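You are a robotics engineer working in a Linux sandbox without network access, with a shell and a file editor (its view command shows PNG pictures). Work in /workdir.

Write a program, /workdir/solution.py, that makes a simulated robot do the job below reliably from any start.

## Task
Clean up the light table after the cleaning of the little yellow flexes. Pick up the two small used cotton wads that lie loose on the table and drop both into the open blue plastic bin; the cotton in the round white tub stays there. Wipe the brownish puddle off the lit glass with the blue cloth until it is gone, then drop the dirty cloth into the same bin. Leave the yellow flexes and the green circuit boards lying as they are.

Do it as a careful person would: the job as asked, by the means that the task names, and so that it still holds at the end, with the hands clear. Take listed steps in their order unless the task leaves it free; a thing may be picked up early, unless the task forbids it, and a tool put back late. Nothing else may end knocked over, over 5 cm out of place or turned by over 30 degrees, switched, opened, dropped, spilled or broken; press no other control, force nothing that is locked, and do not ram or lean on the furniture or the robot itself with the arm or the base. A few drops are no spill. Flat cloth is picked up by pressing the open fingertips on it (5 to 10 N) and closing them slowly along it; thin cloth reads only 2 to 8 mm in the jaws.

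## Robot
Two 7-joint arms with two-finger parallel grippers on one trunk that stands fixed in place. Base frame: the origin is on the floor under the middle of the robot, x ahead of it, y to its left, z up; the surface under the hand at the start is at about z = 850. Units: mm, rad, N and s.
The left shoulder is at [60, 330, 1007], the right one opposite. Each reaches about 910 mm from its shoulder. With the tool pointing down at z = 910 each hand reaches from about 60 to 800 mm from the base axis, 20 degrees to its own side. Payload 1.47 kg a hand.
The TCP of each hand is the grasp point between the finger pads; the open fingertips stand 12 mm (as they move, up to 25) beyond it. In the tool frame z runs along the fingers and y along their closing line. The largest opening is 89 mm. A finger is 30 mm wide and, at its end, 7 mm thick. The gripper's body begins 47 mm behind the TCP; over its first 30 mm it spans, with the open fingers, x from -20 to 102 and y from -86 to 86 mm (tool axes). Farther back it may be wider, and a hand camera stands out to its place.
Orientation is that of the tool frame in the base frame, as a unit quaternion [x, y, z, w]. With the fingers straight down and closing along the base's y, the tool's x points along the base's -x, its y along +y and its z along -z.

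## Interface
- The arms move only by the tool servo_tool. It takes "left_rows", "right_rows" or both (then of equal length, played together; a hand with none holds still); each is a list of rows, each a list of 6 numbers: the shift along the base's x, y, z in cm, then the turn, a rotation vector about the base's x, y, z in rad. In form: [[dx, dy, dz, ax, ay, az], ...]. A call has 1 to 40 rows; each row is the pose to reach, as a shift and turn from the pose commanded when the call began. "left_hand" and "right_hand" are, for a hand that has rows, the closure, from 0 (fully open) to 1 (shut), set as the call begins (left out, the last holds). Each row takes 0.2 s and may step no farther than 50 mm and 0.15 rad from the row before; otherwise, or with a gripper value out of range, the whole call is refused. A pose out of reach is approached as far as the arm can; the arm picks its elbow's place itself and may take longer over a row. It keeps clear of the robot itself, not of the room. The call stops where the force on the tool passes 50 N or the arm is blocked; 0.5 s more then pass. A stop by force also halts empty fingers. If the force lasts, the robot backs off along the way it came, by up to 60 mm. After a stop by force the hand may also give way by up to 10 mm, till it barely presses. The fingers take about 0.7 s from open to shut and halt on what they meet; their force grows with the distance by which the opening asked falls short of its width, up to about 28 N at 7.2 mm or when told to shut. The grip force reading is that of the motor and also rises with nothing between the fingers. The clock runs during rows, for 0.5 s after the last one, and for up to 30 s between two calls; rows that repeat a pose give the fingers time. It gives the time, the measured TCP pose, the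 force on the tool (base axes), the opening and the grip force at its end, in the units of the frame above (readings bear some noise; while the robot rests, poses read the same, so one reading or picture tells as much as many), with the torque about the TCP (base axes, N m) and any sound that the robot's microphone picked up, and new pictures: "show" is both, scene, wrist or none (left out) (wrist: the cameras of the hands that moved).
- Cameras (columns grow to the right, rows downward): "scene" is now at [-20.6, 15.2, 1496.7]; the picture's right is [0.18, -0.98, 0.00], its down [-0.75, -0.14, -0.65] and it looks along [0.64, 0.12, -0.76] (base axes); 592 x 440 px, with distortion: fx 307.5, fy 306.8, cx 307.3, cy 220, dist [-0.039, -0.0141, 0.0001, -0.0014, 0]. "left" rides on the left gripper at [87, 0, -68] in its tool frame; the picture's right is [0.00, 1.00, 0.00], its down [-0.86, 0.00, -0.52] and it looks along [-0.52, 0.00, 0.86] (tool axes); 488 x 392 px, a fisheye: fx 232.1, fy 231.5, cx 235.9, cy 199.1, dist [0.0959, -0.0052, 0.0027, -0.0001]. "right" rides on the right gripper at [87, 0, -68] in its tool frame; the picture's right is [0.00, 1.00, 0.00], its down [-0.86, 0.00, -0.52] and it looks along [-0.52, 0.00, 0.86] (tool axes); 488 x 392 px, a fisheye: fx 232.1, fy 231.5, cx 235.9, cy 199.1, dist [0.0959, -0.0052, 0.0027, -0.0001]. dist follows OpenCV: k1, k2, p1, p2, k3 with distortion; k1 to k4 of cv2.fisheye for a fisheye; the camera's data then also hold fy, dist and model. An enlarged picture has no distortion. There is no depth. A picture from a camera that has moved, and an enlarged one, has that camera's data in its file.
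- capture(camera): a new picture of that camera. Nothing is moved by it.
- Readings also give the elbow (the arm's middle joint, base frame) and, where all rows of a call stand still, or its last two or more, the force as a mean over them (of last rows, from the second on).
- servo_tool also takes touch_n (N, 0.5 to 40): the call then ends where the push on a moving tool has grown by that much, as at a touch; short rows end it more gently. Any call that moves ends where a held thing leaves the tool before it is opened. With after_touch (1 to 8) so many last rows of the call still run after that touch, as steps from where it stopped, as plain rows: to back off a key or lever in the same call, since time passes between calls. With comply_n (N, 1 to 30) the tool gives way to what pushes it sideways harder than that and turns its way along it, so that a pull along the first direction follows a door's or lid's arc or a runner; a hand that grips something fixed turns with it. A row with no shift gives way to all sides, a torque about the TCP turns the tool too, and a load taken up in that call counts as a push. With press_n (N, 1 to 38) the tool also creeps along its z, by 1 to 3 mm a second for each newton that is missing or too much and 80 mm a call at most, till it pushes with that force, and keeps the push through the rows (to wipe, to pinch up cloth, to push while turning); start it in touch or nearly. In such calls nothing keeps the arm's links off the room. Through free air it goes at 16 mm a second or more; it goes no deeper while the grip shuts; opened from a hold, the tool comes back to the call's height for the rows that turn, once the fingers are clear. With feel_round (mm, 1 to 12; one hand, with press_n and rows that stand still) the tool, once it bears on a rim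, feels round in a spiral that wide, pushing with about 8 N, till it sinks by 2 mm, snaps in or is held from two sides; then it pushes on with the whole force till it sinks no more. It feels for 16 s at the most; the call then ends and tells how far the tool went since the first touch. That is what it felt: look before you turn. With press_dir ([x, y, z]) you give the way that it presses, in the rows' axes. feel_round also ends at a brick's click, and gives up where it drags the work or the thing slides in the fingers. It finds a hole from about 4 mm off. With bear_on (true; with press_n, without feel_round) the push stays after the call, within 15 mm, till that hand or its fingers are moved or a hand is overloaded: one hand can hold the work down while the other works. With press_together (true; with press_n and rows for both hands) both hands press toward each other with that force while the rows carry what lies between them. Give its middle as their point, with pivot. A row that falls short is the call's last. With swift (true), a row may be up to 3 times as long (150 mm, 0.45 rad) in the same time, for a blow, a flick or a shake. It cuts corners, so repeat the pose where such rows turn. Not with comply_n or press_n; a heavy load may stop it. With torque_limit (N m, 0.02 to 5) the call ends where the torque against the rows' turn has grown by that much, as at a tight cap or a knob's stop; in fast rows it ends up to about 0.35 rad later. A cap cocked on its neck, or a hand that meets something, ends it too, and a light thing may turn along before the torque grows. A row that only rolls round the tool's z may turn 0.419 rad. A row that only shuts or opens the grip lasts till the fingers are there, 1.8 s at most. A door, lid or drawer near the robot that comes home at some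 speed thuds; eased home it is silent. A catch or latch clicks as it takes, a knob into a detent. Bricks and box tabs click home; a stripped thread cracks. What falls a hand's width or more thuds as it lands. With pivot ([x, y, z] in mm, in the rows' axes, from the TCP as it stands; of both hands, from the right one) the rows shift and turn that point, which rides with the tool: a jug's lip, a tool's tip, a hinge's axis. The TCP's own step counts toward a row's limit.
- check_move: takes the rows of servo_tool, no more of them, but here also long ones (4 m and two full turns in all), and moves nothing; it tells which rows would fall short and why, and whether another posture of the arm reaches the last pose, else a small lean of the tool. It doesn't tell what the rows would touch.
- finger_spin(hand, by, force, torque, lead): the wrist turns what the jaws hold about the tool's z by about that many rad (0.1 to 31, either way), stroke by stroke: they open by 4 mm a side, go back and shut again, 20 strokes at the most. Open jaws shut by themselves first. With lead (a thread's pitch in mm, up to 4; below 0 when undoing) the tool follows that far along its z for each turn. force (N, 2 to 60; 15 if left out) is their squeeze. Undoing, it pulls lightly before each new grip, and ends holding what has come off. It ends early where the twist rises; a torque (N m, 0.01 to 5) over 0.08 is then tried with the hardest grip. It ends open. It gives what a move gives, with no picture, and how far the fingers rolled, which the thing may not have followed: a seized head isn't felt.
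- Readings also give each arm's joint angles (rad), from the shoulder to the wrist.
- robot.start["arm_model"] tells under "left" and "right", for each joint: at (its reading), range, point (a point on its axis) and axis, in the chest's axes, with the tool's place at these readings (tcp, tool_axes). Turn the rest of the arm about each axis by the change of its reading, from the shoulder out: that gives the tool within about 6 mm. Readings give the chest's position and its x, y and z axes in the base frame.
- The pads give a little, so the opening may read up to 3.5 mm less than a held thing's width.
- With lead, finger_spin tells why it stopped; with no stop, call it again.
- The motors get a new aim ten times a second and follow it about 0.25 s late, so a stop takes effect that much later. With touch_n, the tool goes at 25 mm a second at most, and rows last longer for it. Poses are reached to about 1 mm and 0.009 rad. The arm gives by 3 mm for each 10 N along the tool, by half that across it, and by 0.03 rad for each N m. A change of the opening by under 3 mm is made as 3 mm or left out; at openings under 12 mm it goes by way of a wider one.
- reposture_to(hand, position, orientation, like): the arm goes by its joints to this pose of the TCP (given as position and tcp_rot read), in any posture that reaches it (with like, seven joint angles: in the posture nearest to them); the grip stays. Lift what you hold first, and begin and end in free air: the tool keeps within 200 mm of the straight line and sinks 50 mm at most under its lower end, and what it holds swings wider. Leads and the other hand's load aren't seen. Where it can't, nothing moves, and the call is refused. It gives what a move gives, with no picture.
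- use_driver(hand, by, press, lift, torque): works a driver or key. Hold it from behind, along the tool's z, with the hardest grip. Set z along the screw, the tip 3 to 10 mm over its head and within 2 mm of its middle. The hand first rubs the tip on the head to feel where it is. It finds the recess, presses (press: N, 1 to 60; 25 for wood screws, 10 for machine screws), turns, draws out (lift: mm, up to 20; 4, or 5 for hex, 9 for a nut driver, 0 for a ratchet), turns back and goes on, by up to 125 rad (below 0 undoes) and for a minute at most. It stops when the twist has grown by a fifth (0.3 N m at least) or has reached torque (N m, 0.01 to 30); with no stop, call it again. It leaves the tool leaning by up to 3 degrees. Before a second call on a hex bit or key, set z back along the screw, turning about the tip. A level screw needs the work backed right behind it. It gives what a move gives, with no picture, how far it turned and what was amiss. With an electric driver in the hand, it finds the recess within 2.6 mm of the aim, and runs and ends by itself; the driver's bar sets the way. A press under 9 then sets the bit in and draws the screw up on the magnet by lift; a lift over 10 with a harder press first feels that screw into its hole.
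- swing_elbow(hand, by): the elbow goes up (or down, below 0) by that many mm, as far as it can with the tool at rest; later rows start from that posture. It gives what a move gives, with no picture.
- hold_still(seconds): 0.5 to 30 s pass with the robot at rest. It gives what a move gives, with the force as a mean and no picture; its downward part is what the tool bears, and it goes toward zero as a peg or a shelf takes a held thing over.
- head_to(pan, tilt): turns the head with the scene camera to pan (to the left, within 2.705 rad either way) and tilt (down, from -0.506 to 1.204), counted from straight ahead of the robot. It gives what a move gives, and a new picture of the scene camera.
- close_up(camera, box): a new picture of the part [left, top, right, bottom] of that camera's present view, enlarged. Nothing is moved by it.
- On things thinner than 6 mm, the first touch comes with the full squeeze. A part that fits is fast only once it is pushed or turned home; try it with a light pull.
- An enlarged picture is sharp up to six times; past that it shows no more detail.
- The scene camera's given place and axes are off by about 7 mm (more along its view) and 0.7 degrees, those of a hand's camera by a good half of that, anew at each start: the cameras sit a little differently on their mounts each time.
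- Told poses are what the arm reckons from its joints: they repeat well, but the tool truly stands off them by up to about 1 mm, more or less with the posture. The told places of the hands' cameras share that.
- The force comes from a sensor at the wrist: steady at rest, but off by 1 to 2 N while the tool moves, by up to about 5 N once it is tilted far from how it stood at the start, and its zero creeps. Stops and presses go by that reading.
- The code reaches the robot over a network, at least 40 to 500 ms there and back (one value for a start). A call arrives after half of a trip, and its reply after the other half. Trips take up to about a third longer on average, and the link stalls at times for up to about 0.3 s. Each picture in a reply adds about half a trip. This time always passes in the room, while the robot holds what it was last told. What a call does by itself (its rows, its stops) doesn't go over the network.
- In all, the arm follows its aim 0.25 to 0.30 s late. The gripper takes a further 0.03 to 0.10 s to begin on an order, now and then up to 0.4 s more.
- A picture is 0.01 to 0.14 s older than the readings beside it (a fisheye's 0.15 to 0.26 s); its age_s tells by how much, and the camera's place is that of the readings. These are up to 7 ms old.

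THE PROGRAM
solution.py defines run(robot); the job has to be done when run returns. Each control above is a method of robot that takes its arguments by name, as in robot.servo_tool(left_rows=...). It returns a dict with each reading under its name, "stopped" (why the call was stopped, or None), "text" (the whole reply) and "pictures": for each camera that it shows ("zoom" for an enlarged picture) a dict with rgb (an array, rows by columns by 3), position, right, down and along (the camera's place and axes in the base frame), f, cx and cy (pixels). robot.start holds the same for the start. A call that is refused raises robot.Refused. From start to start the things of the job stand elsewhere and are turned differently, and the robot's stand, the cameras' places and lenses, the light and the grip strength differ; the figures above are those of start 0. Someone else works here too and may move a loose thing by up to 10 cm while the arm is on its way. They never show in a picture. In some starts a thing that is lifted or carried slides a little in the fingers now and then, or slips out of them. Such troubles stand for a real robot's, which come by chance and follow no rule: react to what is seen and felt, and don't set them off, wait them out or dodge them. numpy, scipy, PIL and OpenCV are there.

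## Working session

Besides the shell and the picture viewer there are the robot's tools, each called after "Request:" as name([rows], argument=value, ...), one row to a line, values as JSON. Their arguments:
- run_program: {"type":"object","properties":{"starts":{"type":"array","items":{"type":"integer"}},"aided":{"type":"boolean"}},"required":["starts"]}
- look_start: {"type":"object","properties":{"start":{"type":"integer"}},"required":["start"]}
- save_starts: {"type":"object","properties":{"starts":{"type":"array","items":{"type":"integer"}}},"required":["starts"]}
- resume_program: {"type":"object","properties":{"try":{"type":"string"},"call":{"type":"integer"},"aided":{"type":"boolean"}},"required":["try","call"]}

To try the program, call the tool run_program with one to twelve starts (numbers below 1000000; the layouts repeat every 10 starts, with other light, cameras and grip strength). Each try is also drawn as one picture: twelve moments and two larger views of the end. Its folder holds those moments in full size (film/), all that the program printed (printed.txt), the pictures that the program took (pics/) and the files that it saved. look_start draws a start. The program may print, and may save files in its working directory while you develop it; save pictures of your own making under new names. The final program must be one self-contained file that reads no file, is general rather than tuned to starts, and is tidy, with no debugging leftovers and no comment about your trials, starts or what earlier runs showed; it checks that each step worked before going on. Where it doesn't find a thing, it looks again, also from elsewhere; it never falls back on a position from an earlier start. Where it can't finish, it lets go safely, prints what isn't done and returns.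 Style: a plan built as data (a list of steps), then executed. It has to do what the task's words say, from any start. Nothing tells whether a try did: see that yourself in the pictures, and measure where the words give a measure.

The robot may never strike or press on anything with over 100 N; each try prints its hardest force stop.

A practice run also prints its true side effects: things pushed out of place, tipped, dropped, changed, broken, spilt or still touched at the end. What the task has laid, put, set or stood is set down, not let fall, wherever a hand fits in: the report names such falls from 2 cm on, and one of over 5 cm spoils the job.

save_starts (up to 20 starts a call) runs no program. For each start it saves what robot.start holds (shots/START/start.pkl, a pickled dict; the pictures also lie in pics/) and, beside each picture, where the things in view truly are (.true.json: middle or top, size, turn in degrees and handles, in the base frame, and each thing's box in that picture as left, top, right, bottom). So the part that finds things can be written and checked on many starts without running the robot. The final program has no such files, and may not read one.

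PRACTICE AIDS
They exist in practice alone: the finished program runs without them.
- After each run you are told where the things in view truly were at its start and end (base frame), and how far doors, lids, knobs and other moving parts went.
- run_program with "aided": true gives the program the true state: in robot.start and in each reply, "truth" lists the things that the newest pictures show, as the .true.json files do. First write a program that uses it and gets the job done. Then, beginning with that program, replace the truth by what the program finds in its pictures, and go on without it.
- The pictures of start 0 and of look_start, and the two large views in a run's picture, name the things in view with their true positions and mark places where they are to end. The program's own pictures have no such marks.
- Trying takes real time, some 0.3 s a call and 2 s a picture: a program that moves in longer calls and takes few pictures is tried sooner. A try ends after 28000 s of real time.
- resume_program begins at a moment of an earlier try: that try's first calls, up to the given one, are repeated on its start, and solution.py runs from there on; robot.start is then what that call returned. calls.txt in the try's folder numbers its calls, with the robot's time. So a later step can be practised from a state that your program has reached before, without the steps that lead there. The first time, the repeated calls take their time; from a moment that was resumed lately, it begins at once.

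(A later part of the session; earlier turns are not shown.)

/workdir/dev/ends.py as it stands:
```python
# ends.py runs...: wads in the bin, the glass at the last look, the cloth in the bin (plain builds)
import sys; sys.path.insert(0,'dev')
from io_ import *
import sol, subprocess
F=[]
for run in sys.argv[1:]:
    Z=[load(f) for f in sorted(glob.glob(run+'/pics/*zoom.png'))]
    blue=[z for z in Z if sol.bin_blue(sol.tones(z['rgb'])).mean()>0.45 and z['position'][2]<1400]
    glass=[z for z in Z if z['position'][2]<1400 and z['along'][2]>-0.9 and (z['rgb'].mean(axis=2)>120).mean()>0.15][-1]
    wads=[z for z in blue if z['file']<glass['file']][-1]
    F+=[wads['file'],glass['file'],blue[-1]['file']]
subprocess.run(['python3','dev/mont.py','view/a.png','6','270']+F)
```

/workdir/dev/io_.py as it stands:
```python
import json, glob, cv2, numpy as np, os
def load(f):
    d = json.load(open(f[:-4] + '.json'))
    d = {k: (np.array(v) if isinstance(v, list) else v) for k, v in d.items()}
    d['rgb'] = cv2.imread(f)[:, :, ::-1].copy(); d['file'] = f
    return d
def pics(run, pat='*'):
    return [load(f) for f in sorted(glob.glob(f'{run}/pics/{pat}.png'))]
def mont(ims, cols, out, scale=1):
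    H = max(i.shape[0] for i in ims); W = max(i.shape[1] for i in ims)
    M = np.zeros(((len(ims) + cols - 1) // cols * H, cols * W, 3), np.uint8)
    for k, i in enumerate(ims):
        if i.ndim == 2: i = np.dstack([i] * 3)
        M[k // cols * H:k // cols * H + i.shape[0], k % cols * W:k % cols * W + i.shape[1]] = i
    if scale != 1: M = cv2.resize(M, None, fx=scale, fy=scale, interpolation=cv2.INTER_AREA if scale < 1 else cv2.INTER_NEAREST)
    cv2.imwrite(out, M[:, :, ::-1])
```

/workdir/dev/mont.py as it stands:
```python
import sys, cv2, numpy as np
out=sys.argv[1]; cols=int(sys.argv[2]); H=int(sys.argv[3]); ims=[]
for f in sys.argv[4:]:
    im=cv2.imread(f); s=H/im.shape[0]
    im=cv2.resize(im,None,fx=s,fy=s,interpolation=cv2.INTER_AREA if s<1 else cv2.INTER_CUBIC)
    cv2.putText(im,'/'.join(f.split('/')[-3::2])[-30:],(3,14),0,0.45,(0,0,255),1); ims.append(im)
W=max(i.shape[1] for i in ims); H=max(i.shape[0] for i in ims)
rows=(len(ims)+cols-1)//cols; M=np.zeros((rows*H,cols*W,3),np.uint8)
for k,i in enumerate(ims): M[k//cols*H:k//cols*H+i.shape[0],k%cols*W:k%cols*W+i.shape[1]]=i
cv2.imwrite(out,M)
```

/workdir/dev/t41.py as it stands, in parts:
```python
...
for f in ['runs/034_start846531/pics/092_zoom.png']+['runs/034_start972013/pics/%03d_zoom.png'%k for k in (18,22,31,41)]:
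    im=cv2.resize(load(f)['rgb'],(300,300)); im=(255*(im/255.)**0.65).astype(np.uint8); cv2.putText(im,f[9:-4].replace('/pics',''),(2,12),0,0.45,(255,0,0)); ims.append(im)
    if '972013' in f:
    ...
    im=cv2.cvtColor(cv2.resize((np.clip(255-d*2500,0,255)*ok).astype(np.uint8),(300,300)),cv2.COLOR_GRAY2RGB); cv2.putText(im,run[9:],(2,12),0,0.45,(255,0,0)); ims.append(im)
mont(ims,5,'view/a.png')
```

View /workdir/view/a.png

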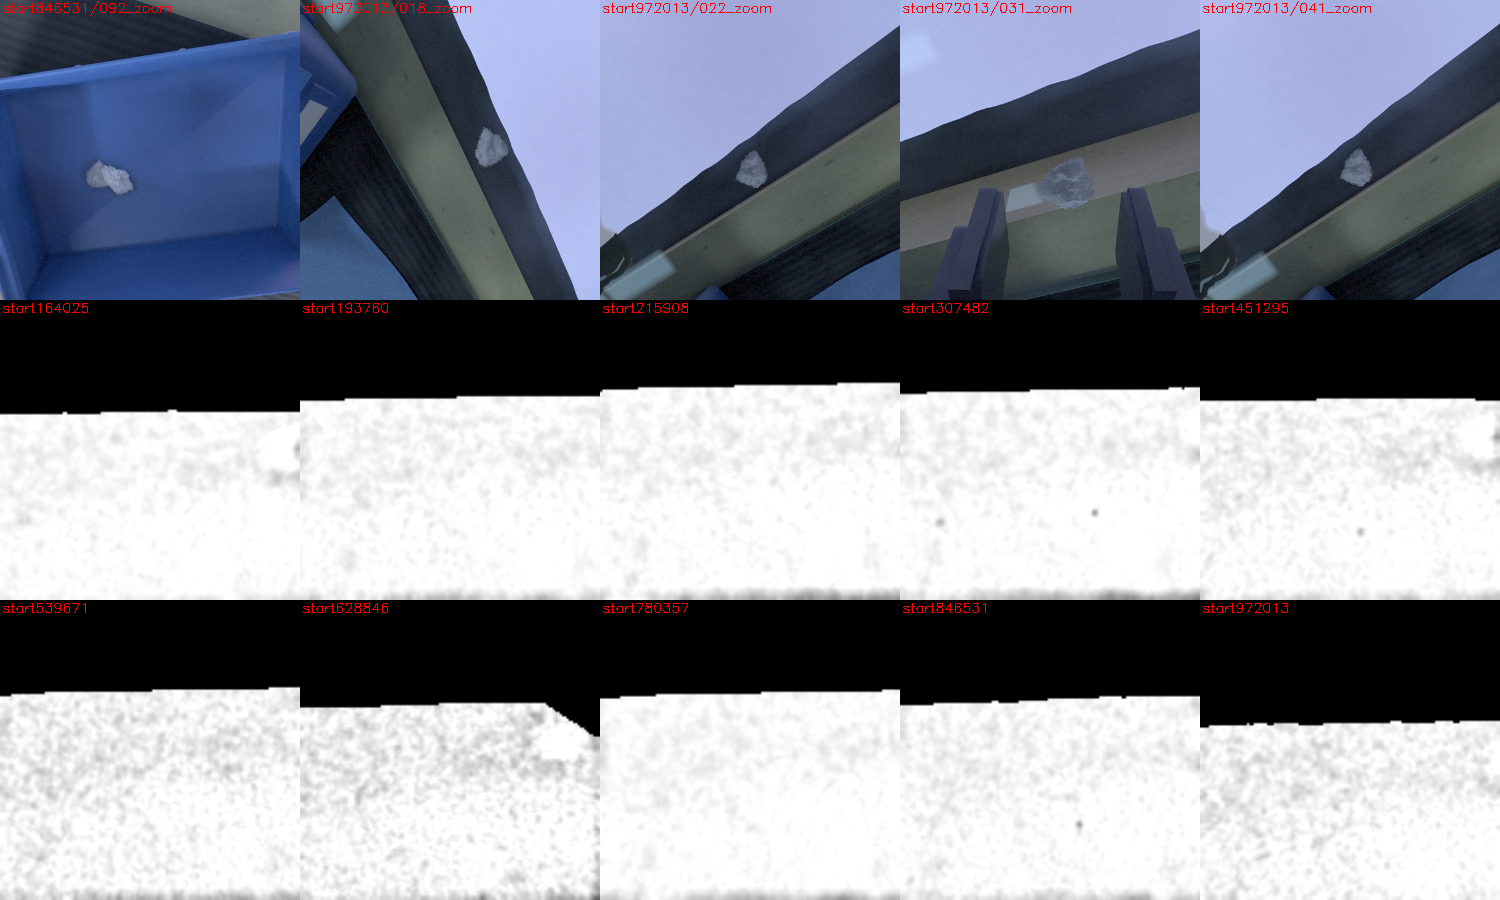

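Request:
run_program(starts=[908170,372651,486932,125483,697245,813376,254097,561728,740863,339516,982600,47752])

```text
start 908170: the program ran to its end; ended at 327 s after 163 calls; force stops 0; side effects: none; picture: runs/035_start908170/film.png
truly, at the start (base frame, mm): used cotton wad middle [530.0, -161.0, 853.0]; parts bin middle [331.0, 148.0, 912.0], turned 96.0 degrees; cotton wad middle [608.0, 160.0, 854.0]; microfibre cloth middle [343.0, -202.0, 851.0], its own corners [[266.0, -128.0, 851.0], [270.0, -275.0, 851.0], [417.0, -275.0, 851.0], [413.0, -128.0, 851.0]], 100% lying open; driver flex middle [597.0, 203.0, 850.0], turned -28.0 degrees; middle of the flex middle [608.0, 197.0, 850.0], turned to 0.0 degrees (shut 0.0, open 80.0); curled end of the flex middle [620.0, 191.0, 852.0], turned to 1.3 degrees (shut 0.0, open 80.0); driver flex middle [541.0, -349.0, 854.0], turned -94.0 degrees; middle of the flex middle [540.0, -362.0, 854.0], turned to 0.0 degrees (shut 0.0, open 80.0); clear flex box middle [555.0, -360.0, 864.0], turned -90.0 degrees
truly, at the end (base frame, mm): used cotton wad middle [287.0, 137.0, 857.0]; parts bin middle [331.0, 148.0, 912.0], turned 96.0 degrees; cotton wad middle [347.0, 138.0, 859.0]; microfibre cloth middle [327.0, 152.0, 867.0], its own corners [[271.0, 194.0, 855.0], [273.0, 114.0, 855.0], [372.0, 116.0, 855.0], [365.0, 177.0, 855.0]], 35% lying open; driver flex middle [499.0, 564.0, 850.0], turned -18.0 degrees; middle of the flex middle [512.0, 560.0, 850.0], turned to 0.0 degrees (shut 0.0, open 80.0); curled end of the flex middle [539.0, -375.0, 856.0], turned to 1.3 degrees (shut 0.0, open 80.0); curled end of the flex middle [525.0, 556.0, 852.0], turned to 1.3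 degrees (shut 0.0, open 80.0); middle of the flex middle [540.0, -362.0, 854.0], turned to 0.0 degrees (shut 0.0, open 80.0); driver flex middle [541.0, -349.0, 854.0], turned -94.0 degrees; clear flex box middle [555.0, -360.0, 864.0], turned -90.0 degrees; curled end of the flex middle [573.0, -373.0, 856.0], turned to 1.3 degrees (shut 0.0, open 80.0); middle of the flex middle [572.0, -360.0, 854.0], turned to 0.0 degrees (shut 0.0, open 80.0)
truly, parts that move: middle of the flex turns from 0 (shut) to 80 (open) degrees: 0 at the start, 0 to 0 on the way, 0 at the end; curled end of the flex turns from 0 (shut) to 80 (open) degrees: 1.3 at the start, 1.3 to 1.3 on the way, 1.3 at the end; middle of the flex turns from 0 (shut) to 80 (open) degrees: 0 at the start, 0 to 0 on the way, 0 at the end; middle of the flex turns from 0 (shut) to 80 (open) degrees: 0 at the start, 0 to 0 on the way, 0 at the end; curled end of the flex turns from 0 (shut) to 80 (open) degrees: 1.3 at the start, 1.3 to 1.3 on the way, 1.3 at the end; curled end of the flex turns from 0 (shut) to 80 (open) degrees: 1.3 at the start, 1.3 to 1.3 on the way, 1.3 at the end; curled end of the flex turns from 0 (shut) to 80 (open) degrees: 1.3 at the start, 1.3 to 1.3 on the way, 1.3 at the end; middle of the flex turns from 0 (shut) to 80 (open) degrees: 0 at the start, 0 to 0 on the way, 0 at the end
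Done: the bin is found.
Done: the first cotton wad is in the bin.
Done: the second cotton wad is in the bin.
Done: the puddle is wiped off the glass.
Done: the cloth is in the bin.
Done: the hands are clear.

start 372651: the program ran to its end; ended at 309 s after 145 calls; force stops 0; side effects: none; picture: runs/035_start372651/film.png
truly, at the start (base frame, mm): used cotton wad middle [530.0, -111.0, 853.0]; parts bin middle [359.0, 244.0, 912.0], turned 22.0 degrees; cotton wad middle [608.0, 210.0, 854.0]; microfibre cloth middle [343.0, -152.0, 851.0], its own corners [[266.0, -78.0, 851.0], [270.0, -225.0, 851.0], [417.0, -225.0, 851.0], [413.0, -78.0, 851.0]], 100% lying open; curled end of the flex middle [539.0, -325.0, 856.0], turned to 1.3 degrees (shut 0.0, open 80.0); middle of the flex middle [540.0, -312.0, 854.0], turned to 0.0 degrees (shut 0.0, open 80.0); clear flex box middle [555.0, -310.0, 864.0], turned -90.0 degrees; curled end of the flex middle [573.0, -323.0, 856.0], turned to 1.3 degrees (shut 0.0, open 80.0); middle of the flex middle [572.0, -310.0, 854.0], turned to 0.0 degrees (shut 0.0, open 80.0); driver flex middle [571.0, -297.0, 854.0], turned -87.0 degrees; driver flex middle [597.0, 254.0, 850.0], turned -28.0 degrees; middle of the flex middle [608.0, 247.0, 850.0], turned to 0.0 degrees (shut 0.0, open 80.0); curled end of the flex middle [620.0, 241.0, 852.0], turned to 1.3 degrees (shut 0.0, open 80.0)
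truly, at the end (base frame, mm): parts bin middle [359.0, 244.0, 912.0], turned 22.0 degrees; microfibre cloth middle [360.0, 250.0, 865.0], its own corners [[351.0, 324.0, 855.0], [327.0, 310.0, 858.0], [357.0, 182.0, 865.0], [387.0, 210.0, 861.0]], 38% lying open; driver flex middle [499.0, 614.0, 850.0], turned -18.0 degrees; curled end of the flex middle [539.0, -325.0, 856.0], turned to 1.3 degrees (shut 0.0, open 80.0); middle of the flex middle [512.0, 610.0, 850.0], turned to 0.0 degrees (shut 0.0, open 80.0); curled end of the flex middle [524.0, 606.0, 852.0], turned to 1.3 degrees (shut 0.0, open 80.0); middle of the flex middle [540.0, -312.0, 854.0], turned to 0.0 degrees (shut 0.0, open 80.0); driver flex middle [541.0, -299.0, 854.0], turned -94.0 degrees; clear flex box middle [555.0, -310.0, 864.0], turned -90.0 degrees
truly, parts that move: curled end of the flex turns from 0 (shut) to 80 (open) degrees: 1.3 at the start, 1.3 to 1.3 on the way, 1.3 at the end; middle of the flex turns from 0 (shut) to 80 (open) degrees: 0 at the start, 0 to 0 on the way, 0 at the end; curled end of the flex turns from 0 (shut) to 80 (open) degrees: 1.3 at the start, 1.3 to 1.3 on the way, 1.3 at the end; middle of the flex turns from 0 (shut) to 80 (open) degrees: 0 at the start, 0 to 0 on the way, 0 at the end; middle of the flex turns from 0 (shut) to 80 (open) degrees: 0 at the start, 0 to 0 on the way, 0 at the end; curled end of the flex turns from 0 (shut) to 80 (open) degrees: 1.3 at the start, 1.3 to 1.3 on the way, 1.3 at the end; middle of the flex turns from 0 (shut) to 80 (open) degrees: 0 at the start, 0 to 0 on the way, 0 at the end; curled end of the flex turns from 0 (shut) to 80 (open) degrees: 1.3 at the start, 1.3 to 1.3 on the way, 1.3 at the end
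Done: the bin is found.
Done: the first cotton wad is in the bin.
Done: the second cotton wad is in the bin.
Done: the puddle is wiped off the glass.
Done: the cloth is in the bin.
Done: the hands are clear.

start 486932: the program ran to its end; ended at 372 s after 186 calls; force stops 0; side effects: none; picture: runs/035_start486932/film.png
truly, at the start (base frame, mm): used cotton wad middle [530.0, -111.0, 853.0]; parts bin middle [341.0, 223.0, 912.0], turned 129.0 degrees; cotton wad middle [608.0, 210.0, 854.0]; microfibre cloth middle [343.0, -152.0, 851.0], its own corners [[266.0, -78.0, 851.0], [270.0, -225.0, 851.0], [417.0, -225.0, 851.0], [413.0, -78.0, 851.0]], 100% lying open; curled end of the flex middle [539.0, -325.0, 856.0], turned to 1.3 degrees (shut 0.0, open 80.0); clear flex box middle [555.0, -310.0, 864.0], turned -90.0 degrees; curled end of the flex middle [573.0, -323.0, 856.0], turned to 1.3 degrees (shut 0.0, open 80.0); middle of the flex middle [572.0, -310.0, 854.0], turned to 0.0 degrees (shut 0.0, open 80.0); driver flex middle [571.0, -297.0, 854.0], turned -87.0 degrees; driver flex middle [597.0, 254.0, 850.0], turned -28.0 degrees
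truly, at the end (base frame, mm): parts bin middle [341.0, 223.0, 912.0], turned 129.0 degrees; cotton wad middle [383.0, 206.0, 858.0]; microfibre cloth middle [335.0, 213.0, 866.0], its own corners [[399.0, 243.0, 855.0], [385.0, 263.0, 855.0], [269.0, 182.0, 855.0], [311.0, 171.0, 855.0]], 34% lying open; curled end of the flex middle [539.0, -325.0, 856.0], turned to 1.3 degrees (shut 0.0, open 80.0); curled end of the flex middle [524.0, 606.0, 852.0], turned to 1.3 degrees (shut 0.0, open 80.0); middle of the flex middle [540.0, -312.0, 854.0], turned to 0.0 degrees (shut 0.0, open 80.0); driver flex middle [541.0, -299.0, 854.0], turned -94.0 degrees; clear flex box middle [555.0, -310.0, 864.0], turned -90.0 degrees
truly, parts that move: curled end of the flex turns from 0 (shut) to 80 (open) degrees: 1.3 at the start, 1.3 to 1.3 on the way, 1.3 at the end; curled end of the flex turns from 0 (shut) to 80 (open) degrees: 1.3 at the start, 1.3 to 1.3 on the way, 1.3 at the end; middle of the flex turns from 0 (shut) to 80 (open) degrees: 0 at the start, 0 to 0 on the way, 0 at the end; middle of the flex turns from 0 (shut) to 80 (open) degrees: 0 at the start, 0 to 0 on the way, 0 at the end; middle of the flex turns from 0 (shut) to 80 (open) degrees: 0 at the start, 0 to 0 on the way, 0 at the end; curled end of the flex turns from 0 (shut) to 80 (open) degrees: 1.3 at the start, 1.3 to 1.3 on the way, 1.3 at the end; curled end of the flex turns from 0 (shut) to 80 (open) degrees: 1.3 at the start, 1.3 to 1.3 on the way, 1.3 at the end; curled end of the flex turns from 0 (shut) to 80 (open) degrees: 1.3 at the start, 1.3 to 1.3 on the way, 1.3 at the end
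Done: the bin is found.
Done: the first cotton wad is in the bin.
Done: the second cotton wad is in the bin.
Setback: some of the puddle is left.
Done: the puddle is wiped off the glass.
Done: the cloth is in the bin.
Done: the hands are clear.

start 125483: the program ran to its end; ended at 399 s after 180 calls; force stops 0; side effects: none; picture: runs/035_start125483/film.png
truly, at the start (base frame, mm): used cotton wad middle [530.0, -111.0, 853.0]; parts bin middle [380.0, 60.0, 912.0], turned 11.0 degrees; cotton wad middle [608.0, 210.0, 854.0]; microfibre cloth middle [343.0, -152.0, 851.0], its own corners [[266.0, -78.0, 851.0], [270.0, -225.0, 851.0], [417.0, -225.0, 851.0], [413.0, -78.0, 851.0]], 100% lying open
truly, at the end (base frame, mm): parts bin middle [380.0, 60.0, 912.0], turned 11.0 degrees; microfibre cloth middle [379.0, 65.0, 865.0], its own corners [[333.0, 74.0, 855.0], [355.0, 20.0, 859.0], [398.0, 0.0, 855.0], [393.0, 142.0, 855.0]], 34% lying open; driver flex middle [499.0, 614.0, 850.0], turned -18.0 degrees; curled end of the flex middle [539.0, -325.0, 856.0], turned to 1.3 degrees (shut 0.0, open 80.0); middle of the flex middle [512.0, 610.0, 850.0], turned to 0.0 degrees (shut 0.0, open 80.0); curled end of the flex middle [524.0, 606.0, 852.0], turned to 1.3 degrees (shut 0.0, open 80.0); middle of the flex middle [540.0, -312.0, 854.0], turned to 0.0 degrees (shut 0.0, open 80.0); driver flex middle [541.0, -299.0, 854.0], turned -94.0 degrees; clear flex box middle [555.0, -310.0, 864.0], turned -90.0 degrees
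truly, parts that move: middle of the flex turns from 0 (shut) to 80 (open) degrees: 0 at the start, 0 to 0 on the way, 0 at the end; curled end of the flex turns from 0 (shut) to 80 (open) degrees: 1.3 at the start, 1.3 to 1.3 on the way, 1.3 at the end; curled end of the flex turns from 0 (shut) to 80 (open) degrees: 1.3 at the start, 1.3 to 1.3 on the way, 1.3 at the end; middle of the flex turns from 0 (shut) to 80 (open) degrees: 0 at the start, 0 to 0 on the way, 0 at the end; curled end of the flex turns from 0 (shut) to 80 (open) degrees: 1.3 at the start, 1.3 to 1.3 on the way, 1.3 at the end; middle of the flex turns from 0 (shut) to 80 (open) degrees: 0 at the start, 0 to 0 on the way, 0 at the end; curled end of the flex turns from 0 (shut) to 80 (open) degrees: 1.3 at the start, 1.3 to 1.3 on the way, 1.3 at the end; curled end of the flex turns from 0 (shut) to 80 (open) degrees: 1.3 at the start, 1.3 to 1.3 on the way, 1.3 at the end
Done: the bin is found.
Done: the first cotton wad is in the bin.
Done: the second cotton wad is in the bin.
Setback: some of the puddle is left.
Done: the puddle is wiped off the glass.
Done: the cloth is in the bin.
Done: the hands are clear.

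start 697245: the program ran to its end; ended at 336 s after 148 calls; force stops 0; side effects: none; picture: runs/035_start697245/film.png
truly, at the start (base frame, mm): used cotton wad middle [530.0, -61.0, 853.0]; parts bin middle [572.0, 355.0, 912.0], turned -141.0 degrees; cotton wad middle [666.0, 250.0, 854.0]; microfibre cloth middle [343.0, -102.0, 851.0], its own corners [[266.0, -28.0, 851.0], [270.0, -175.0, 851.0], [417.0, -175.0, 851.0], [413.0, -28.0, 851.0]], 100% lying open; driver flex middle [541.0, -249.0, 854.0], turned -94.0 degrees; clear flex box middle [555.0, -260.0, 864.0], turned -90.0 degrees; middle of the flex middle [540.0, -262.0, 854.0], turned to 0.0 degrees (shut 0.0, open 80.0); driver flex middle [571.0, -247.0, 854.0], turned -87.0 degrees; long circuit board middle [669.0, -44.0, 851.0], turned -91.0 degrees; curled end of the flex middle [539.0, -275.0, 856.0], turned to 1.3 degrees (shut 0.0, open 80.0); middle of the flex middle [572.0, -260.0, 854.0], turned to 0.0 degrees (shut 0.0, open 80.0); solvent dish middle [750.0, -255.0, 970.0], slid to -0.0 (shut 0.0, open 6.0); curled end of the flex middle [573.0, -273.0, 856.0], turned to 1.3 degrees (shut 0.0, open 80.0); dispenser lid middle [786.0, -255.0, 999.0], turned to 115.0 degrees (shut 0.0, open 115.0); tweezer leg middle [709.0, -92.0, 854.0], turned to -0.0 degrees (shut 0.0, open 4.0); tweezers middle [715.0, -100.0, 855.0], turned -90.0 degrees
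truly, at the end (base frame, mm): parts bin middle [572.0, 355.0, 912.0], turned -141.0 degrees; microfibre cloth middle [576.0, 345.0, 867.0], its own corners [[554.0, 408.0, 855.0], [528.0, 377.0, 855.0], [571.0, 294.0, 855.0], [638.0, 309.0, 855.0]], 35% lying open
truly, parts that move: middle of the flex turns from 0 (shut) to 80 (open) degrees: 0 at the start, 0 to 0 on the way, 0 at the end; curled end of the flex turns from 0 (shut) to 80 (open) degrees: 1.3 at the start, 1.3 to 1.3 on the way, 1.3 at the end; middle of the flex turns from 0 (shut) to 80 (open) degrees: 0 at the start, 0 to 0 on the way, 0 at the end; solvent dish slides from 0 (shut) to 6 (open) mm: -0 at the start, -0 to -0 on the way, -0 at the end; curled end of the flex turns from 0 (shut) to 80 (open) degrees: 1.3 at the start, 1.3 to 1.3 on the way, 1.3 at the end; dispenser lid turns from 0 (shut) to 115 (open) degrees: 115 at the start, 115 to 115 on the way, 115 at the end; tweezer leg turns from 0 (shut) to 4 (open) degrees: -0 at the start, -0 to -0 on the way, -0 at the end; curled end of the flex turns from 0 (shut) to 80 (open) degrees: 1.3 at the start, 1.3 to 1.3 on the way, 1.3 at the end
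Done: the bin is found.
Done: the first cotton wad is in the bin.
Done: the second cotton wad is in the bin.
Done: the puddle is wiped off the glass.
Done: the cloth is in the bin.
Done: the hands are clear.

start 813376: the program ran to its end; ended at 319 s after 150 calls; force stops 0; side effects: none; picture: runs/035_start813376/film.png
truly, at the start (base frame, mm): used cotton wad middle [530.0, -111.0, 853.0]; parts bin middle [334.0, 76.0, 912.0], turned 81.0 degrees; cotton wad middle [608.0, 210.0, 854.0]; microfibre cloth middle [343.0, -152.0, 851.0], its own corners [[266.0, -78.0, 851.0], [270.0, -225.0, 851.0], [417.0, -225.0, 851.0], [413.0, -78.0, 851.0]], 100% lying open
truly, at the end (base frame, mm): parts bin middle [334.0, 76.0, 912.0], turned 81.0 degrees; cotton wad middle [392.0, 51.0, 859.0]; microfibre cloth middle [329.0, 85.0, 867.0], its own corners [[259.0, 111.0, 855.0], [259.0, 82.0, 855.0], [393.0, 72.0, 861.0], [374.0, 97.0, 855.0]], 36% lying open; driver flex middle [499.0, 614.0, 850.0], turned -18.0 degrees; curled end of the flex middle [539.0, -325.0, 856.0], turned to 1.3 degrees (shut 0.0, open 80.0); middle of the flex middle [512.0, 610.0, 850.0], turned to 0.0 degrees (shut 0.0, open 80.0); curled end of the flex middle [524.0, 606.0, 852.0], turned to 1.3 degrees (shut 0.0, open 80.0); middle of the flex middle [540.0, -312.0, 854.0], turned to 0.0 degrees (shut 0.0, open 80.0); driver flex middle [541.0, -299.0, 854.0], turned -94.0 degrees; clear flex box middle [555.0, -310.0, 864.0], turned -90.0 degrees
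truly, parts that move: middle of the flex turns from 0 (shut) to 80 (open) degrees: 0 at the start, 0 to 0 on the way, 0 at the end; curled end of the flex turns from 0 (shut) to 80 (open) degrees: 1.3 at the start, 1.3 to 1.3 on the way, 1.3 at the end; curled end of the flex turns from 0 (shut) to 80 (open) degrees: 1.3 at the start, 1.3 to 1.3 on the way, 1.3 at the end; curled end of the flex turns from 0 (shut) to 80 (open) degrees: 1.3 at the start, 1.3 to 1.3 on the way, 1.3 at the end; curled end of the flex turns from 0 (shut) to 80 (open) degrees: 1.3 at the start, 1.3 to 1.3 on the way, 1.3 at the end; tweezer leg turns from 0 (shut) to 4 (open) degrees: -0 at the start, -0 to -0 on the way, -0 at the end; solvent dish slides from 0 (shut) to 6 (open) mm: -0 at the start, -0 to -0 on the way, -0 at the end; dispenser lid turns from 0 (shut) to 115 (open) degrees: 115 at the start, 115 to 115 on the way, 115 at the end
Done: the bin is found.
Done: the first cotton wad is in the bin.
Done: the second cotton wad is in the bin.
Done: the puddle is wiped off the glass.
Done: the cloth is in the bin.
Done: the hands are clear.

start 254097: the program ran to its end; ended at 297 s after 137 calls; force stops 0; side effects: none; picture: runs/035_start254097/film.png
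truly, at the start (base frame, mm): used cotton wad middle [530.0, -161.0, 853.0]; parts bin middle [308.0, 215.0, 912.0], turned 23.0 degrees; cotton wad middle [608.0, 160.0, 854.0]; microfibre cloth middle [343.0, -202.0, 851.0], its own corners [[266.0, -128.0, 851.0], [270.0, -275.0, 851.0], [417.0, -275.0, 851.0], [413.0, -128.0, 851.0]], 100% lying open; curled end of the flex middle [539.0, -375.0, 856.0], turned to 1.3 degrees (shut 0.0, open 80.0); driver flex middle [541.0, -349.0, 854.0], turned -94.0 degrees; clear flex box middle [555.0, -360.0, 864.0], turned -90.0 degrees; driver flex middle [571.0, -347.0, 854.0], turned -87.0 degrees; middle of the flex middle [572.0, -360.0, 854.0], turned to 0.0 degrees (shut 0.0, open 80.0); curled end of the flex middle [573.0, -373.0, 856.0], turned to 1.3 degrees (shut 0.0, open 80.0)
truly, at the end (base frame, mm): used cotton wad middle [262.0, 221.0, 859.0]; parts bin middle [308.0, 215.0, 912.0], turned 23.0 degrees; cotton wad middle [328.0, 201.0, 858.0]; microfibre cloth middle [299.0, 225.0, 866.0], its own corners [[301.0, 151.0, 855.0], [342.0, 183.0, 855.0], [288.0, 299.0, 855.0], [261.0, 232.0, 855.0]], 37% lying open; driver flex middle [499.0, 564.0, 850.0], turned -18.0 degrees; middle of the flex middle [512.0, 560.0, 850.0], turned to 0.0 degrees (shut 0.0, open 80.0); curled end of the flex middle [539.0, -375.0, 856.0], turned to 1.3 degrees (shut 0.0, open 80.0); curled end of the flex middle [524.0, 556.0, 852.0], turned to 1.3 degrees (shut 0.0, open 80.0); middle of the flex middle [540.0, -362.0, 854.0], turned to 0.0 degrees (shut 0.0, open 80.0); driver flex middle [541.0, -349.0, 854.0], turned -94.0 degrees; clear flex box middle [555.0, -360.0, 864.0], turned -90.0 degrees; curled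 end of the flex middle [573.0, -373.0, 856.0], turned to 1.3 degrees (shut 0.0, open 80.0); middle of the flex middle [572.0, -360.0, 854.0], turned to 0.0 degrees (shut 0.0, open 80.0); driver flex middle [571.0, -347.0, 854.0], turned -87.0 degrees
truly, parts that move: curled end of the flex turns from 0 (shut) to 80 (open) degrees: 1.3 at the start, 1.3 to 1.3 on the way, 1.3 at the end; middle of the flex turns from 0 (shut) to 80 (open) degrees: 0 at the start, 0 to 0 on the way, 0 at the end; curled end of the flex turns from 0 (shut) to 80 (open) degrees: 1.3 at the start, 1.3 to 1.3 on the way, 1.3 at the end; middle of the flex turns from 0 (shut) to 80 (open) degrees: 0 at the start, 0 to 0 on the way, 0 at the end; curled end of the flex turns from 0 (shut) to 80 (open) degrees: 1.3 at the start, 1.3 to 1.3 on the way, 1.3 at the end; middle of the flex turns from 0 (shut) to 80 (open) degrees: 0 at the start, 0 to 0 on the way, 0 at the end; middle of the flex turns from 0 (shut) to 80 (open) degrees: 0 at the start, 0 to 0 on the way, 0 at the end; tweezer leg turns from 0 (shut) to 4 (open) degrees: -0 at the start, -0 to -0 on the way, -0 at the end
Done: the bin is found.
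Done: the first cotton wad is in the bin.
Done: the second cotton wad is in the bin.
Done: the puddle is wiped off the glass.
Done: the cloth is in the bin.
Done: the hands are clear.

start 561728: the program ran to its end; ended at 281 s after 147 calls; force stops 0; side effects: none; picture: runs/035_start561728/film.png
truly, at the start (base frame, mm): used cotton wad middle [530.0, -211.0, 853.0]; parts bin middle [262.0, 62.0, 912.0], turned 8.0 degrees; cotton wad middle [608.0, 110.0, 854.0]; microfibre cloth middle [343.0, -252.0, 851.0], its own corners [[266.0, -178.0, 851.0], [270.0, -325.0, 851.0], [417.0, -325.0, 851.0], [413.0, -178.0, 851.0]], 100% lying open
truly, at the end (base frame, mm): used cotton wad middle [229.0, 115.0, 859.0]; parts bin middle [262.0, 62.0, 912.0], turned 8.0 degrees; cotton wad middle [256.0, 12.0, 863.0]; microfibre cloth middle [262.0, 69.0, 866.0], its own corners [[253.0, -4.0, 855.0], [285.0, 34.0, 860.0], [309.0, 112.0, 855.0], [247.0, 129.0, 856.0]], 38% lying open; driver flex middle [499.0, 514.0, 850.0], turned -18.0 degrees; middle of the flex middle [512.0, 510.0, 850.0], turned to 0.0 degrees (shut 0.0, open 80.0); curled end of the flex middle [525.0, 506.0, 852.0], turned to 1.3 degrees (shut 0.0, open 80.0); curled end of the flex middle [539.0, -425.0, 856.0], turned to 1.3 degrees (shut 0.0, open 80.0); middle of the flex middle [540.0, -412.0, 854.0], turned to 0.0 degrees (shut 0.0, open 80.0); driver flex middle [541.0, -399.0, 854.0], turned -94.0 degrees; clear flex box middle [555.0, -410.0, 864.0], turned -90.0 degrees; curled end of the flex middle [573.0, -423.0, 856.0], turned to 1.3 degrees (shut 0.0, open 80.0); middle of the flex middle [572.0, -410.0, 854.0], turned to 0.0 degrees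 (shut 0.0, open 80.0); driver flex middle [571.0, -397.0, 854.0], turned -87.0 degrees; notched circuit board middle [564.0, 522.0, 851.0], turned -79.0 degrees
truly, parts that move: middle of the flex turns from 0 (shut) to 80 (open) degrees: 0 at the start, 0 to 0 on the way, 0 at the end; curled end of the flex turns from 0 (shut) to 80 (open) degrees: 1.3 at the start, 1.3 to 1.3 on the way, 1.3 at the end; middle of the flex turns from 0 (shut) to 80 (open) degrees: 0 at the start, 0 to 0 on the way, 0 at the end; curled end of the flex turns from 0 (shut) to 80 (open) degrees: 1.3 at the start, 1.3 to 1.3 on the way, 1.3 at the end; curled end of the flex turns from 0 (shut) to 80 (open) degrees: 1.3 at the start, 1.3 to 1.3 on the way, 1.3 at the end; middle of the flex turns from 0 (shut) to 80 (open) degrees: 0 at the start, 0 to 0 on the way, 0 at the end; curled end of the flex turns from 0 (shut) to 80 (open) degrees: 1.3 at the start, 1.3 to 1.3 on the way, 1.3 at the end; tweezer leg turns from 0 (shut) to 4 (open) degrees: -0 at the start, -0 to -0 on the way, -0 at the end
Done: the bin is found.
Done: the first cotton wad is in the bin.
Done: the second cotton wad is in the bin.
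Done: the puddle is wiped off the glass.
Done: the cloth is in the bin.
Done: the hands are clear.

start 740863: the program ran to its end; ended at 384 s after 166 calls; force stops 0; side effects: none; picture: runs/035_start740863/film.png
truly, at the start (base frame, mm): used cotton wad middle [530.0, -111.0, 853.0]; parts bin middle [380.0, 60.0, 912.0], turned 11.0 degrees; cotton wad middle [608.0, 210.0, 854.0]; microfibre cloth middle [343.0, -152.0, 851.0], its own corners [[266.0, -78.0, 851.0], [270.0, -225.0, 851.0], [417.0, -225.0, 851.0], [413.0, -78.0, 851.0]], 100% lying open; driver flex middle [541.0, -299.0, 854.0], turned -94.0 degrees; clear flex box middle [555.0, -310.0, 864.0], turned -90.0 degrees; curled end of the flex middle [539.0, -325.0, 856.0], turned to 1.3 degrees (shut 0.0, open 80.0); driver flex middle [571.0, -297.0, 854.0], turned -87.0 degrees
truly, at the end (base frame, mm): used cotton wad middle [391.0, 107.0, 862.0]; parts bin middle [380.0, 60.0, 912.0], turned 11.0 degrees; cotton wad middle [381.0, 37.0, 858.0]; microfibre cloth middle [378.0, 68.0, 866.0], its own corners [[334.0, 102.0, 855.0], [361.0, 8.0, 855.0], [410.0, 11.0, 855.0], [370.0, 139.0, 855.0]], 32% lying open; driver flex middle [499.0, 614.0, 850.0], turned -18.0 degrees; curled end of the flex middle [539.0, -325.0, 856.0], turned to 1.3 degrees (shut 0.0, open 80.0); middle of the flex middle [512.0, 610.0, 850.0], turned to 0.0 degrees (shut 0.0, open 80.0); curled end of the flex middle [525.0, 606.0, 852.0], turned to 1.3 degrees (shut 0.0, open 80.0); middle of the flex middle [540.0, -312.0, 854.0], turned to 0.0 degrees (shut 0.0, open 80.0); driver flex middle [541.0, -299.0, 854.0], turned -94.0 degrees; clear flex box middle [555.0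, -310.0, 864.0], turned -90.0 degrees
truly, parts that move: curled end of the flex turns from 0 (shut) to 80 (open) degrees: 1.3 at the start, 1.3 to 1.3 on the way, 1.3 at the end; middle of the flex turns from 0 (shut) to 80 (open) degrees: 0 at the start, 0 to 0 on the way, 0 at the end; curled end of the flex turns from 0 (shut) to 80 (open) degrees: 1.3 at the start, 1.3 to 1.3 on the way, 1.3 at the end; curled end of the flex turns from 0 (shut) to 80 (open) degrees: 1.3 at the start, 1.3 to 1.3 on the way, 1.3 at the end; curled end of the flex turns from 0 (shut) to 80 (open) degrees: 1.3 at the start, 1.3 to 1.3 on the way, 1.3 at the end; curled end of the flex turns from 0 (shut) to 80 (open) degrees: 1.3 at the start, 1.3 to 1.3 on the way, 1.3 at the end; tweezer leg turns from 0 (shut) to 4 (open) degrees: -0 at the start, -0 to -0 on the way, -0 at the end; solvent dish slides from 0 (shut) to 6 (open) mm: -0 at the start, -0 to -0 on the way, -0 at the end
Done: the bin is found.
Done: the first cotton wad is in the bin.
Done: the second cotton wad is in the bin.
Setback: some of the puddle is left.
Done: the puddle is wiped off the glass.
Done: the cloth is in the bin.
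Done: the hands are clear.

start 339516: the program ran to its end; ended at 439 s after 185 calls; force stops 0; side effects: none; picture: runs/035_start339516/film.png
truly, at the start (base frame, mm): used cotton wad middle [530.0, -111.0, 853.0]; parts bin middle [334.0, 76.0, 912.0], turned 81.0 degrees; cotton wad middle [608.0, 210.0, 854.0]; microfibre cloth middle [343.0, -152.0, 851.0], its own corners [[266.0, -78.0, 851.0], [270.0, -225.0, 851.0], [417.0, -225.0, 851.0], [413.0, -78.0, 851.0]], 100% lying open
truly, at the end (base frame, mm): used cotton wad middle [268.0, 89.0, 859.0]; parts bin middle [334.0, 76.0, 912.0], turned 81.0 degrees; cotton wad middle [399.0, 45.0, 860.0]; microfibre cloth middle [330.0, 79.0, 865.0], its own corners [[286.0, 126.0, 855.0], [269.0, 81.0, 855.0], [351.0, 36.0, 855.0], [381.0, 71.0, 860.0]], 35% lying open; driver flex middle [499.0, 614.0, 850.0], turned -18.0 degrees; curled end of the flex middle [539.0, -325.0, 856.0], turned to 1.3 degrees (shut 0.0, open 80.0); middle of the flex middle [512.0, 610.0, 850.0], turned to 0.0 degrees (shut 0.0, open 80.0); curled end of the flex middle [524.0, 606.0, 852.0], turned to 1.3 degrees (shut 0.0, open 80.0); middle of the flex middle [540.0, -312.0, 854.0], turned to 0.0 degrees (shut 0.0, open 80.0); driver flex middle [541.0, -299.0, 854.0], turned -94.0 degrees; clear flex box middle [555.0, -310.0, 864.0], turned -90.0 degrees
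truly, parts that move: middle of the flex turns from 0 (shut) to 80 (open) degrees: 0 at the start, 0 to 0 on the way, 0 at the end; curled end of the flex turns from 0 (shut) to 80 (open) degrees: 1.3 at the start, 1.3 to 1.3 on the way, 1.3 at the end; curled end of the flex turns from 0 (shut) to 80 (open) degrees: 1.3 at the start, 1.3 to 1.3 on the way, 1.3 at the end; middle of the flex turns from 0 (shut) to 80 (open) degrees: 0 at the start, 0 to 0 on the way, 0 at the end; curled end of the flex turns from 0 (shut) to 80 (open) degrees: 1.3 at the start, 1.3 to 1.3 on the way, 1.3 at the end; middle of the flex turns from 0 (shut) to 80 (open) degrees: 0 at the start, 0 to 0 on the way, 0 at the end; middle of the flex turns from 0 (shut) to 80 (open) degrees: 0 at the start, 0 to 0 on the way, 0 at the end; curled end of the flex turns from 0 (shut) to 80 (open) degrees: 1.3 at the start, 1.3 to 1.3 on the way, 1.3 at the end
Done: the bin is found.
Done: the first cotton wad is in the bin.
Done: the second cotton wad is in the bin.
Setback: some of the puddle is left.
Done: the puddle is wiped off the glass.
Done: the cloth is in the bin.
Done: the hands are clear.

start 982600: the program ran to its end; ended at 301 s after 146 calls; force stops 0; side effects: none; picture: runs/035_start982600/film.png
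truly, at the start (base frame, mm): used cotton wad middle [530.0, -161.0, 853.0]; parts bin middle [331.0, 148.0, 912.0], turned 97.0 degrees; cotton wad middle [608.0, 160.0, 854.0]; microfibre cloth middle [343.0, -202.0, 851.0], its own corners [[266.0, -128.0, 851.0], [270.0, -275.0, 851.0], [417.0, -275.0, 851.0], [413.0, -128.0, 851.0]], 100% lying open; driver flex middle [541.0, -349.0, 854.0], turned -94.0 degrees
truly, at the end (base frame, mm): used cotton wad middle [289.0, 140.0, 858.0]; parts bin middle [331.0, 148.0, 912.0], turned 97.0 degrees; cotton wad middle [359.0, 193.0, 861.0]; microfibre cloth middle [324.0, 150.0, 865.0], its own corners [[244.0, 171.0, 855.0], [281.0, 117.0, 858.0], [395.0, 145.0, 855.0], [363.0, 166.0, 857.0]], 38% lying open; driver flex middle [499.0, 564.0, 850.0], turned -18.0 degrees; middle of the flex middle [512.0, 560.0, 850.0], turned to 0.0 degrees (shut 0.0, open 80.0); curled end of the flex middle [539.0, -375.0, 856.0], turned to 1.3 degrees (shut 0.0, open 80.0); curled end of the flex middle [525.0, 556.0, 852.0], turned to 1.3 degrees (shut 0.0, open 80.0); middle of the flex middle [540.0, -362.0, 854.0], turned to 0.0 degrees (shut 0.0, open 80.0); driver flex middle [541.0, -349.0, 854.0], turned -94.0 degrees; clear flex box middle [555.0, -360.0, 864.0], turned -90.0 degrees; curled end of the flex middle [573.0, -373.0, 856.0], turned to 1.3 degrees (shut 0.0, open 80.0); middle of the flex middle [572.0, -360.0, 854.0], turned to 0.0 degrees (shut 0.0, open 80.0); driver flex middle [571.0, -347.0, 854.0], turned -87.0 degrees
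truly, parts that move: middle of the flex turns from 0 (shut) to 80 (open) degrees: 0 at the start, 0 to 0 on the way, 0 at the end; curled end of the flex turns from 0 (shut) to 80 (open) degrees: 1.3 at the start, 1.3 to 1.3 on the way, 1.3 at the end; middle of the flex turns from 0 (shut) to 80 (open) degrees: 0 at the start, 0 to 0 on the way, 0 at the end; curled end of the flex turns from 0 (shut) to 80 (open) degrees: 1.3 at the start, 1.3 to 1.3 on the way, 1.3 at the end; curled end of the flex turns from 0 (shut) to 80 (open) degrees: 1.3 at the start, 1.3 to 1.3 on the way, 1.3 at the end; middle of the flex turns from 0 (shut) to 80 (open) degrees: 0 at the start, 0 to 0 on the way, 0 at the end; curled end of the flex turns from 0 (shut) to 80 (open) degrees: 1.3 at the start, 1.3 to 1.3 on the way, 1.3 at the end; middle of the flex turns from 0 (shut) to 80 (open) degrees: 0 at the start, 0 to 0 on the way, 0 at the end
Done: the bin is found.
Done: the first cotton wad is in the bin.
Done: the second cotton wad is in the bin.
Done: the puddle is wiped off the glass.
Done: the cloth is in the bin.
Done: the hands are clear.

start 47752: the program ran to its end; ended at 292 s after 148 calls; force stops 0; side effects: none; picture: runs/035_start47752/film.png
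truly, at the start (base frame, mm): used cotton wad middle [530.0, -111.0, 853.0]; parts bin middle [341.0, 223.0, 912.0], turned 129.0 degrees; cotton wad middle [608.0, 210.0, 854.0]; microfibre cloth middle [343.0, -152.0, 851.0], its own corners [[266.0, -78.0, 851.0], [270.0, -225.0, 851.0], [417.0, -225.0, 851.0], [413.0, -78.0, 851.0]], 100% lying open; curled end of the flex middle [539.0, -325.0, 856.0], turned to 1.3 degrees (shut 0.0, open 80.0); clear flex box middle [555.0, -310.0, 864.0], turned -90.0 degrees; curled end of the flex middle [573.0, -323.0, 856.0], turned to 1.3 degrees (shut 0.0, open 80.0); middle of the flex middle [572.0, -310.0, 854.0], turned to 0.0 degrees (shut 0.0, open 80.0); driver flex middle [571.0, -297.0, 854.0], turned -87.0 degrees
truly, at the end (base frame, mm): used cotton wad middle [316.0, 220.0, 860.0]; parts bin middle [341.0, 223.0, 912.0], turned 129.0 degrees; microfibre cloth middle [338.0, 220.0, 865.0], its own corners [[384.0, 280.0, 855.0], [275.0, 200.0, 855.0], [300.0, 162.0, 855.0], [395.0, 258.0, 855.0]], 34% lying open; driver flex middle [499.0, 614.0, 850.0], turned -18.0 degrees; curled end of the flex middle [539.0, -325.0, 856.0], turned to 1.3 degrees (shut 0.0, open 80.0); middle of the flex middle [512.0, 610.0, 850.0], turned to 0.0 degrees (shut 0.0, open 80.0); curled end of the flex middle [524.0, 606.0, 852.0], turned to 1.3 degrees (shut 0.0, open 80.0); middle of the flex middle [540.0, -312.0, 854.0], turned to 0.0 degrees (shut 0.0, open 80.0); driver flex middle [541.0, -299.0, 854.0], turned -94.0 degrees; clear flex box middle [555.0, -310.0, 864.0], turned -90.0 degrees
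truly, parts that move: curled end of the flex turns from 0 (shut) to 80 (open) degrees: 1.3 at the start, 1.3 to 1.3 on the way, 1.3 at the end; curled end of the flex turns from 0 (shut) to 80 (open) degrees: 1.3 at the start, 1.3 to 1.3 on the way, 1.3 at the end; middle of the flex turns from 0 (shut) to 80 (open) degrees: 0 at the start, 0 to 0 on the way, 0 at the end; middle of the flex turns from 0 (shut) to 80 (open) degrees: 0 at the start, 0 to 0 on the way, 0 at the end; curled end of the flex turns from 0 (shut) to 80 (open) degrees: 1.3 at the start, 1.3 to 1.3 on the way, 1.3 at the end; middle of the flex turns from 0 (shut) to 80 (open) degrees: 0 at the start, 0 to 0 on the way, 0 at the end; curled end of the flex turns from 0 (shut) to 80 (open) degrees: 1.3 at the start, 1.3 to 1.3 on the way, 1.3 at the end; curled end of the flex turns from 0 (shut) to 80 (open) degrees: 1.3 at the start, 1.3 to 1.3 on the way, 1.3 at the end
Done: the bin is found.
Done: the first cotton wad is in the bin.
Done: the second cotton wad is in the bin.
Done: the puddle is wiped off the glass.
Done: the cloth is in the bin.
Done: the hands are clear.
```

```bash
cd /workdir && md5sum solution.py && python3 dev/ends.py runs/035_* && cp view/a.png view/b.png && sed -e 's/^for f in .*/for f in []:/' -e 's/034_/035_/' -e "s/mont(ims,5/mont(ims,6/" -e 's/(300,300)/(240,240)/g' dev/t41.py > dev/t42.py && python3 dev/t42.py && grep -c "Setback: some" runs/03[45]_*/printed.txt | grep -v ":0"; grep -h "Setback\|NOT" runs/03[45]_*/printed.txt | sort | uniq -c
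```

```text
c7a9cc2214cacf380360ee6c41ceef2e  solution.py
runs/035_start125483 puddle [545.  47.] 5078 mm2; left: liquid 0 specks 0
runs/035_start254097 puddle [557.   3.] 5631 mm2; left: liquid 0 specks 0
runs/035_start339516 puddle [550.  47.] 4261 mm2; left: liquid 0 specks 0
runs/035_start372651 puddle [547.  54.] 5278 mm2; left: liquid 0 specks 0
runs/035_start47752 puddle [552.  50.] 5424 mm2; left: liquid 0 specks 0
runs/035_start486932 puddle [547.  55.] 5274 mm2; left: liquid 0 specks 6
runs/035_start561728 puddle [549. -45.] 5303 mm2; left: liquid 0 specks 0
runs/035_start697245 puddle [552.  99.] 5433 mm2; left: liquid 0 specks 0
runs/035_start740863 puddle [558.  48.] 5625 mm2; left: liquid 0 specks 0
runs/035_start813376 puddle [554.  55.] 5478 mm2; left: liquid 0 specks 15
runs/035_start908170 puddle [549.  -3.] 5123 mm2; left: liquid 0 specks 0
runs/035_start982600 puddle [547.  -5.] 5465 mm2; left: liquid 0 specks 0
runs/034_start628846/printed.txt:1
runs/035_start125483/printed.txt:1
runs/035_start339516/printed.txt:1
runs/035_start486932/printed.txt:1
runs/035_start740863/printed.txt:1
      5 Setback: some of the puddle is left.
      1 Setback: what was to be picked up does not show between the fingers.
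```

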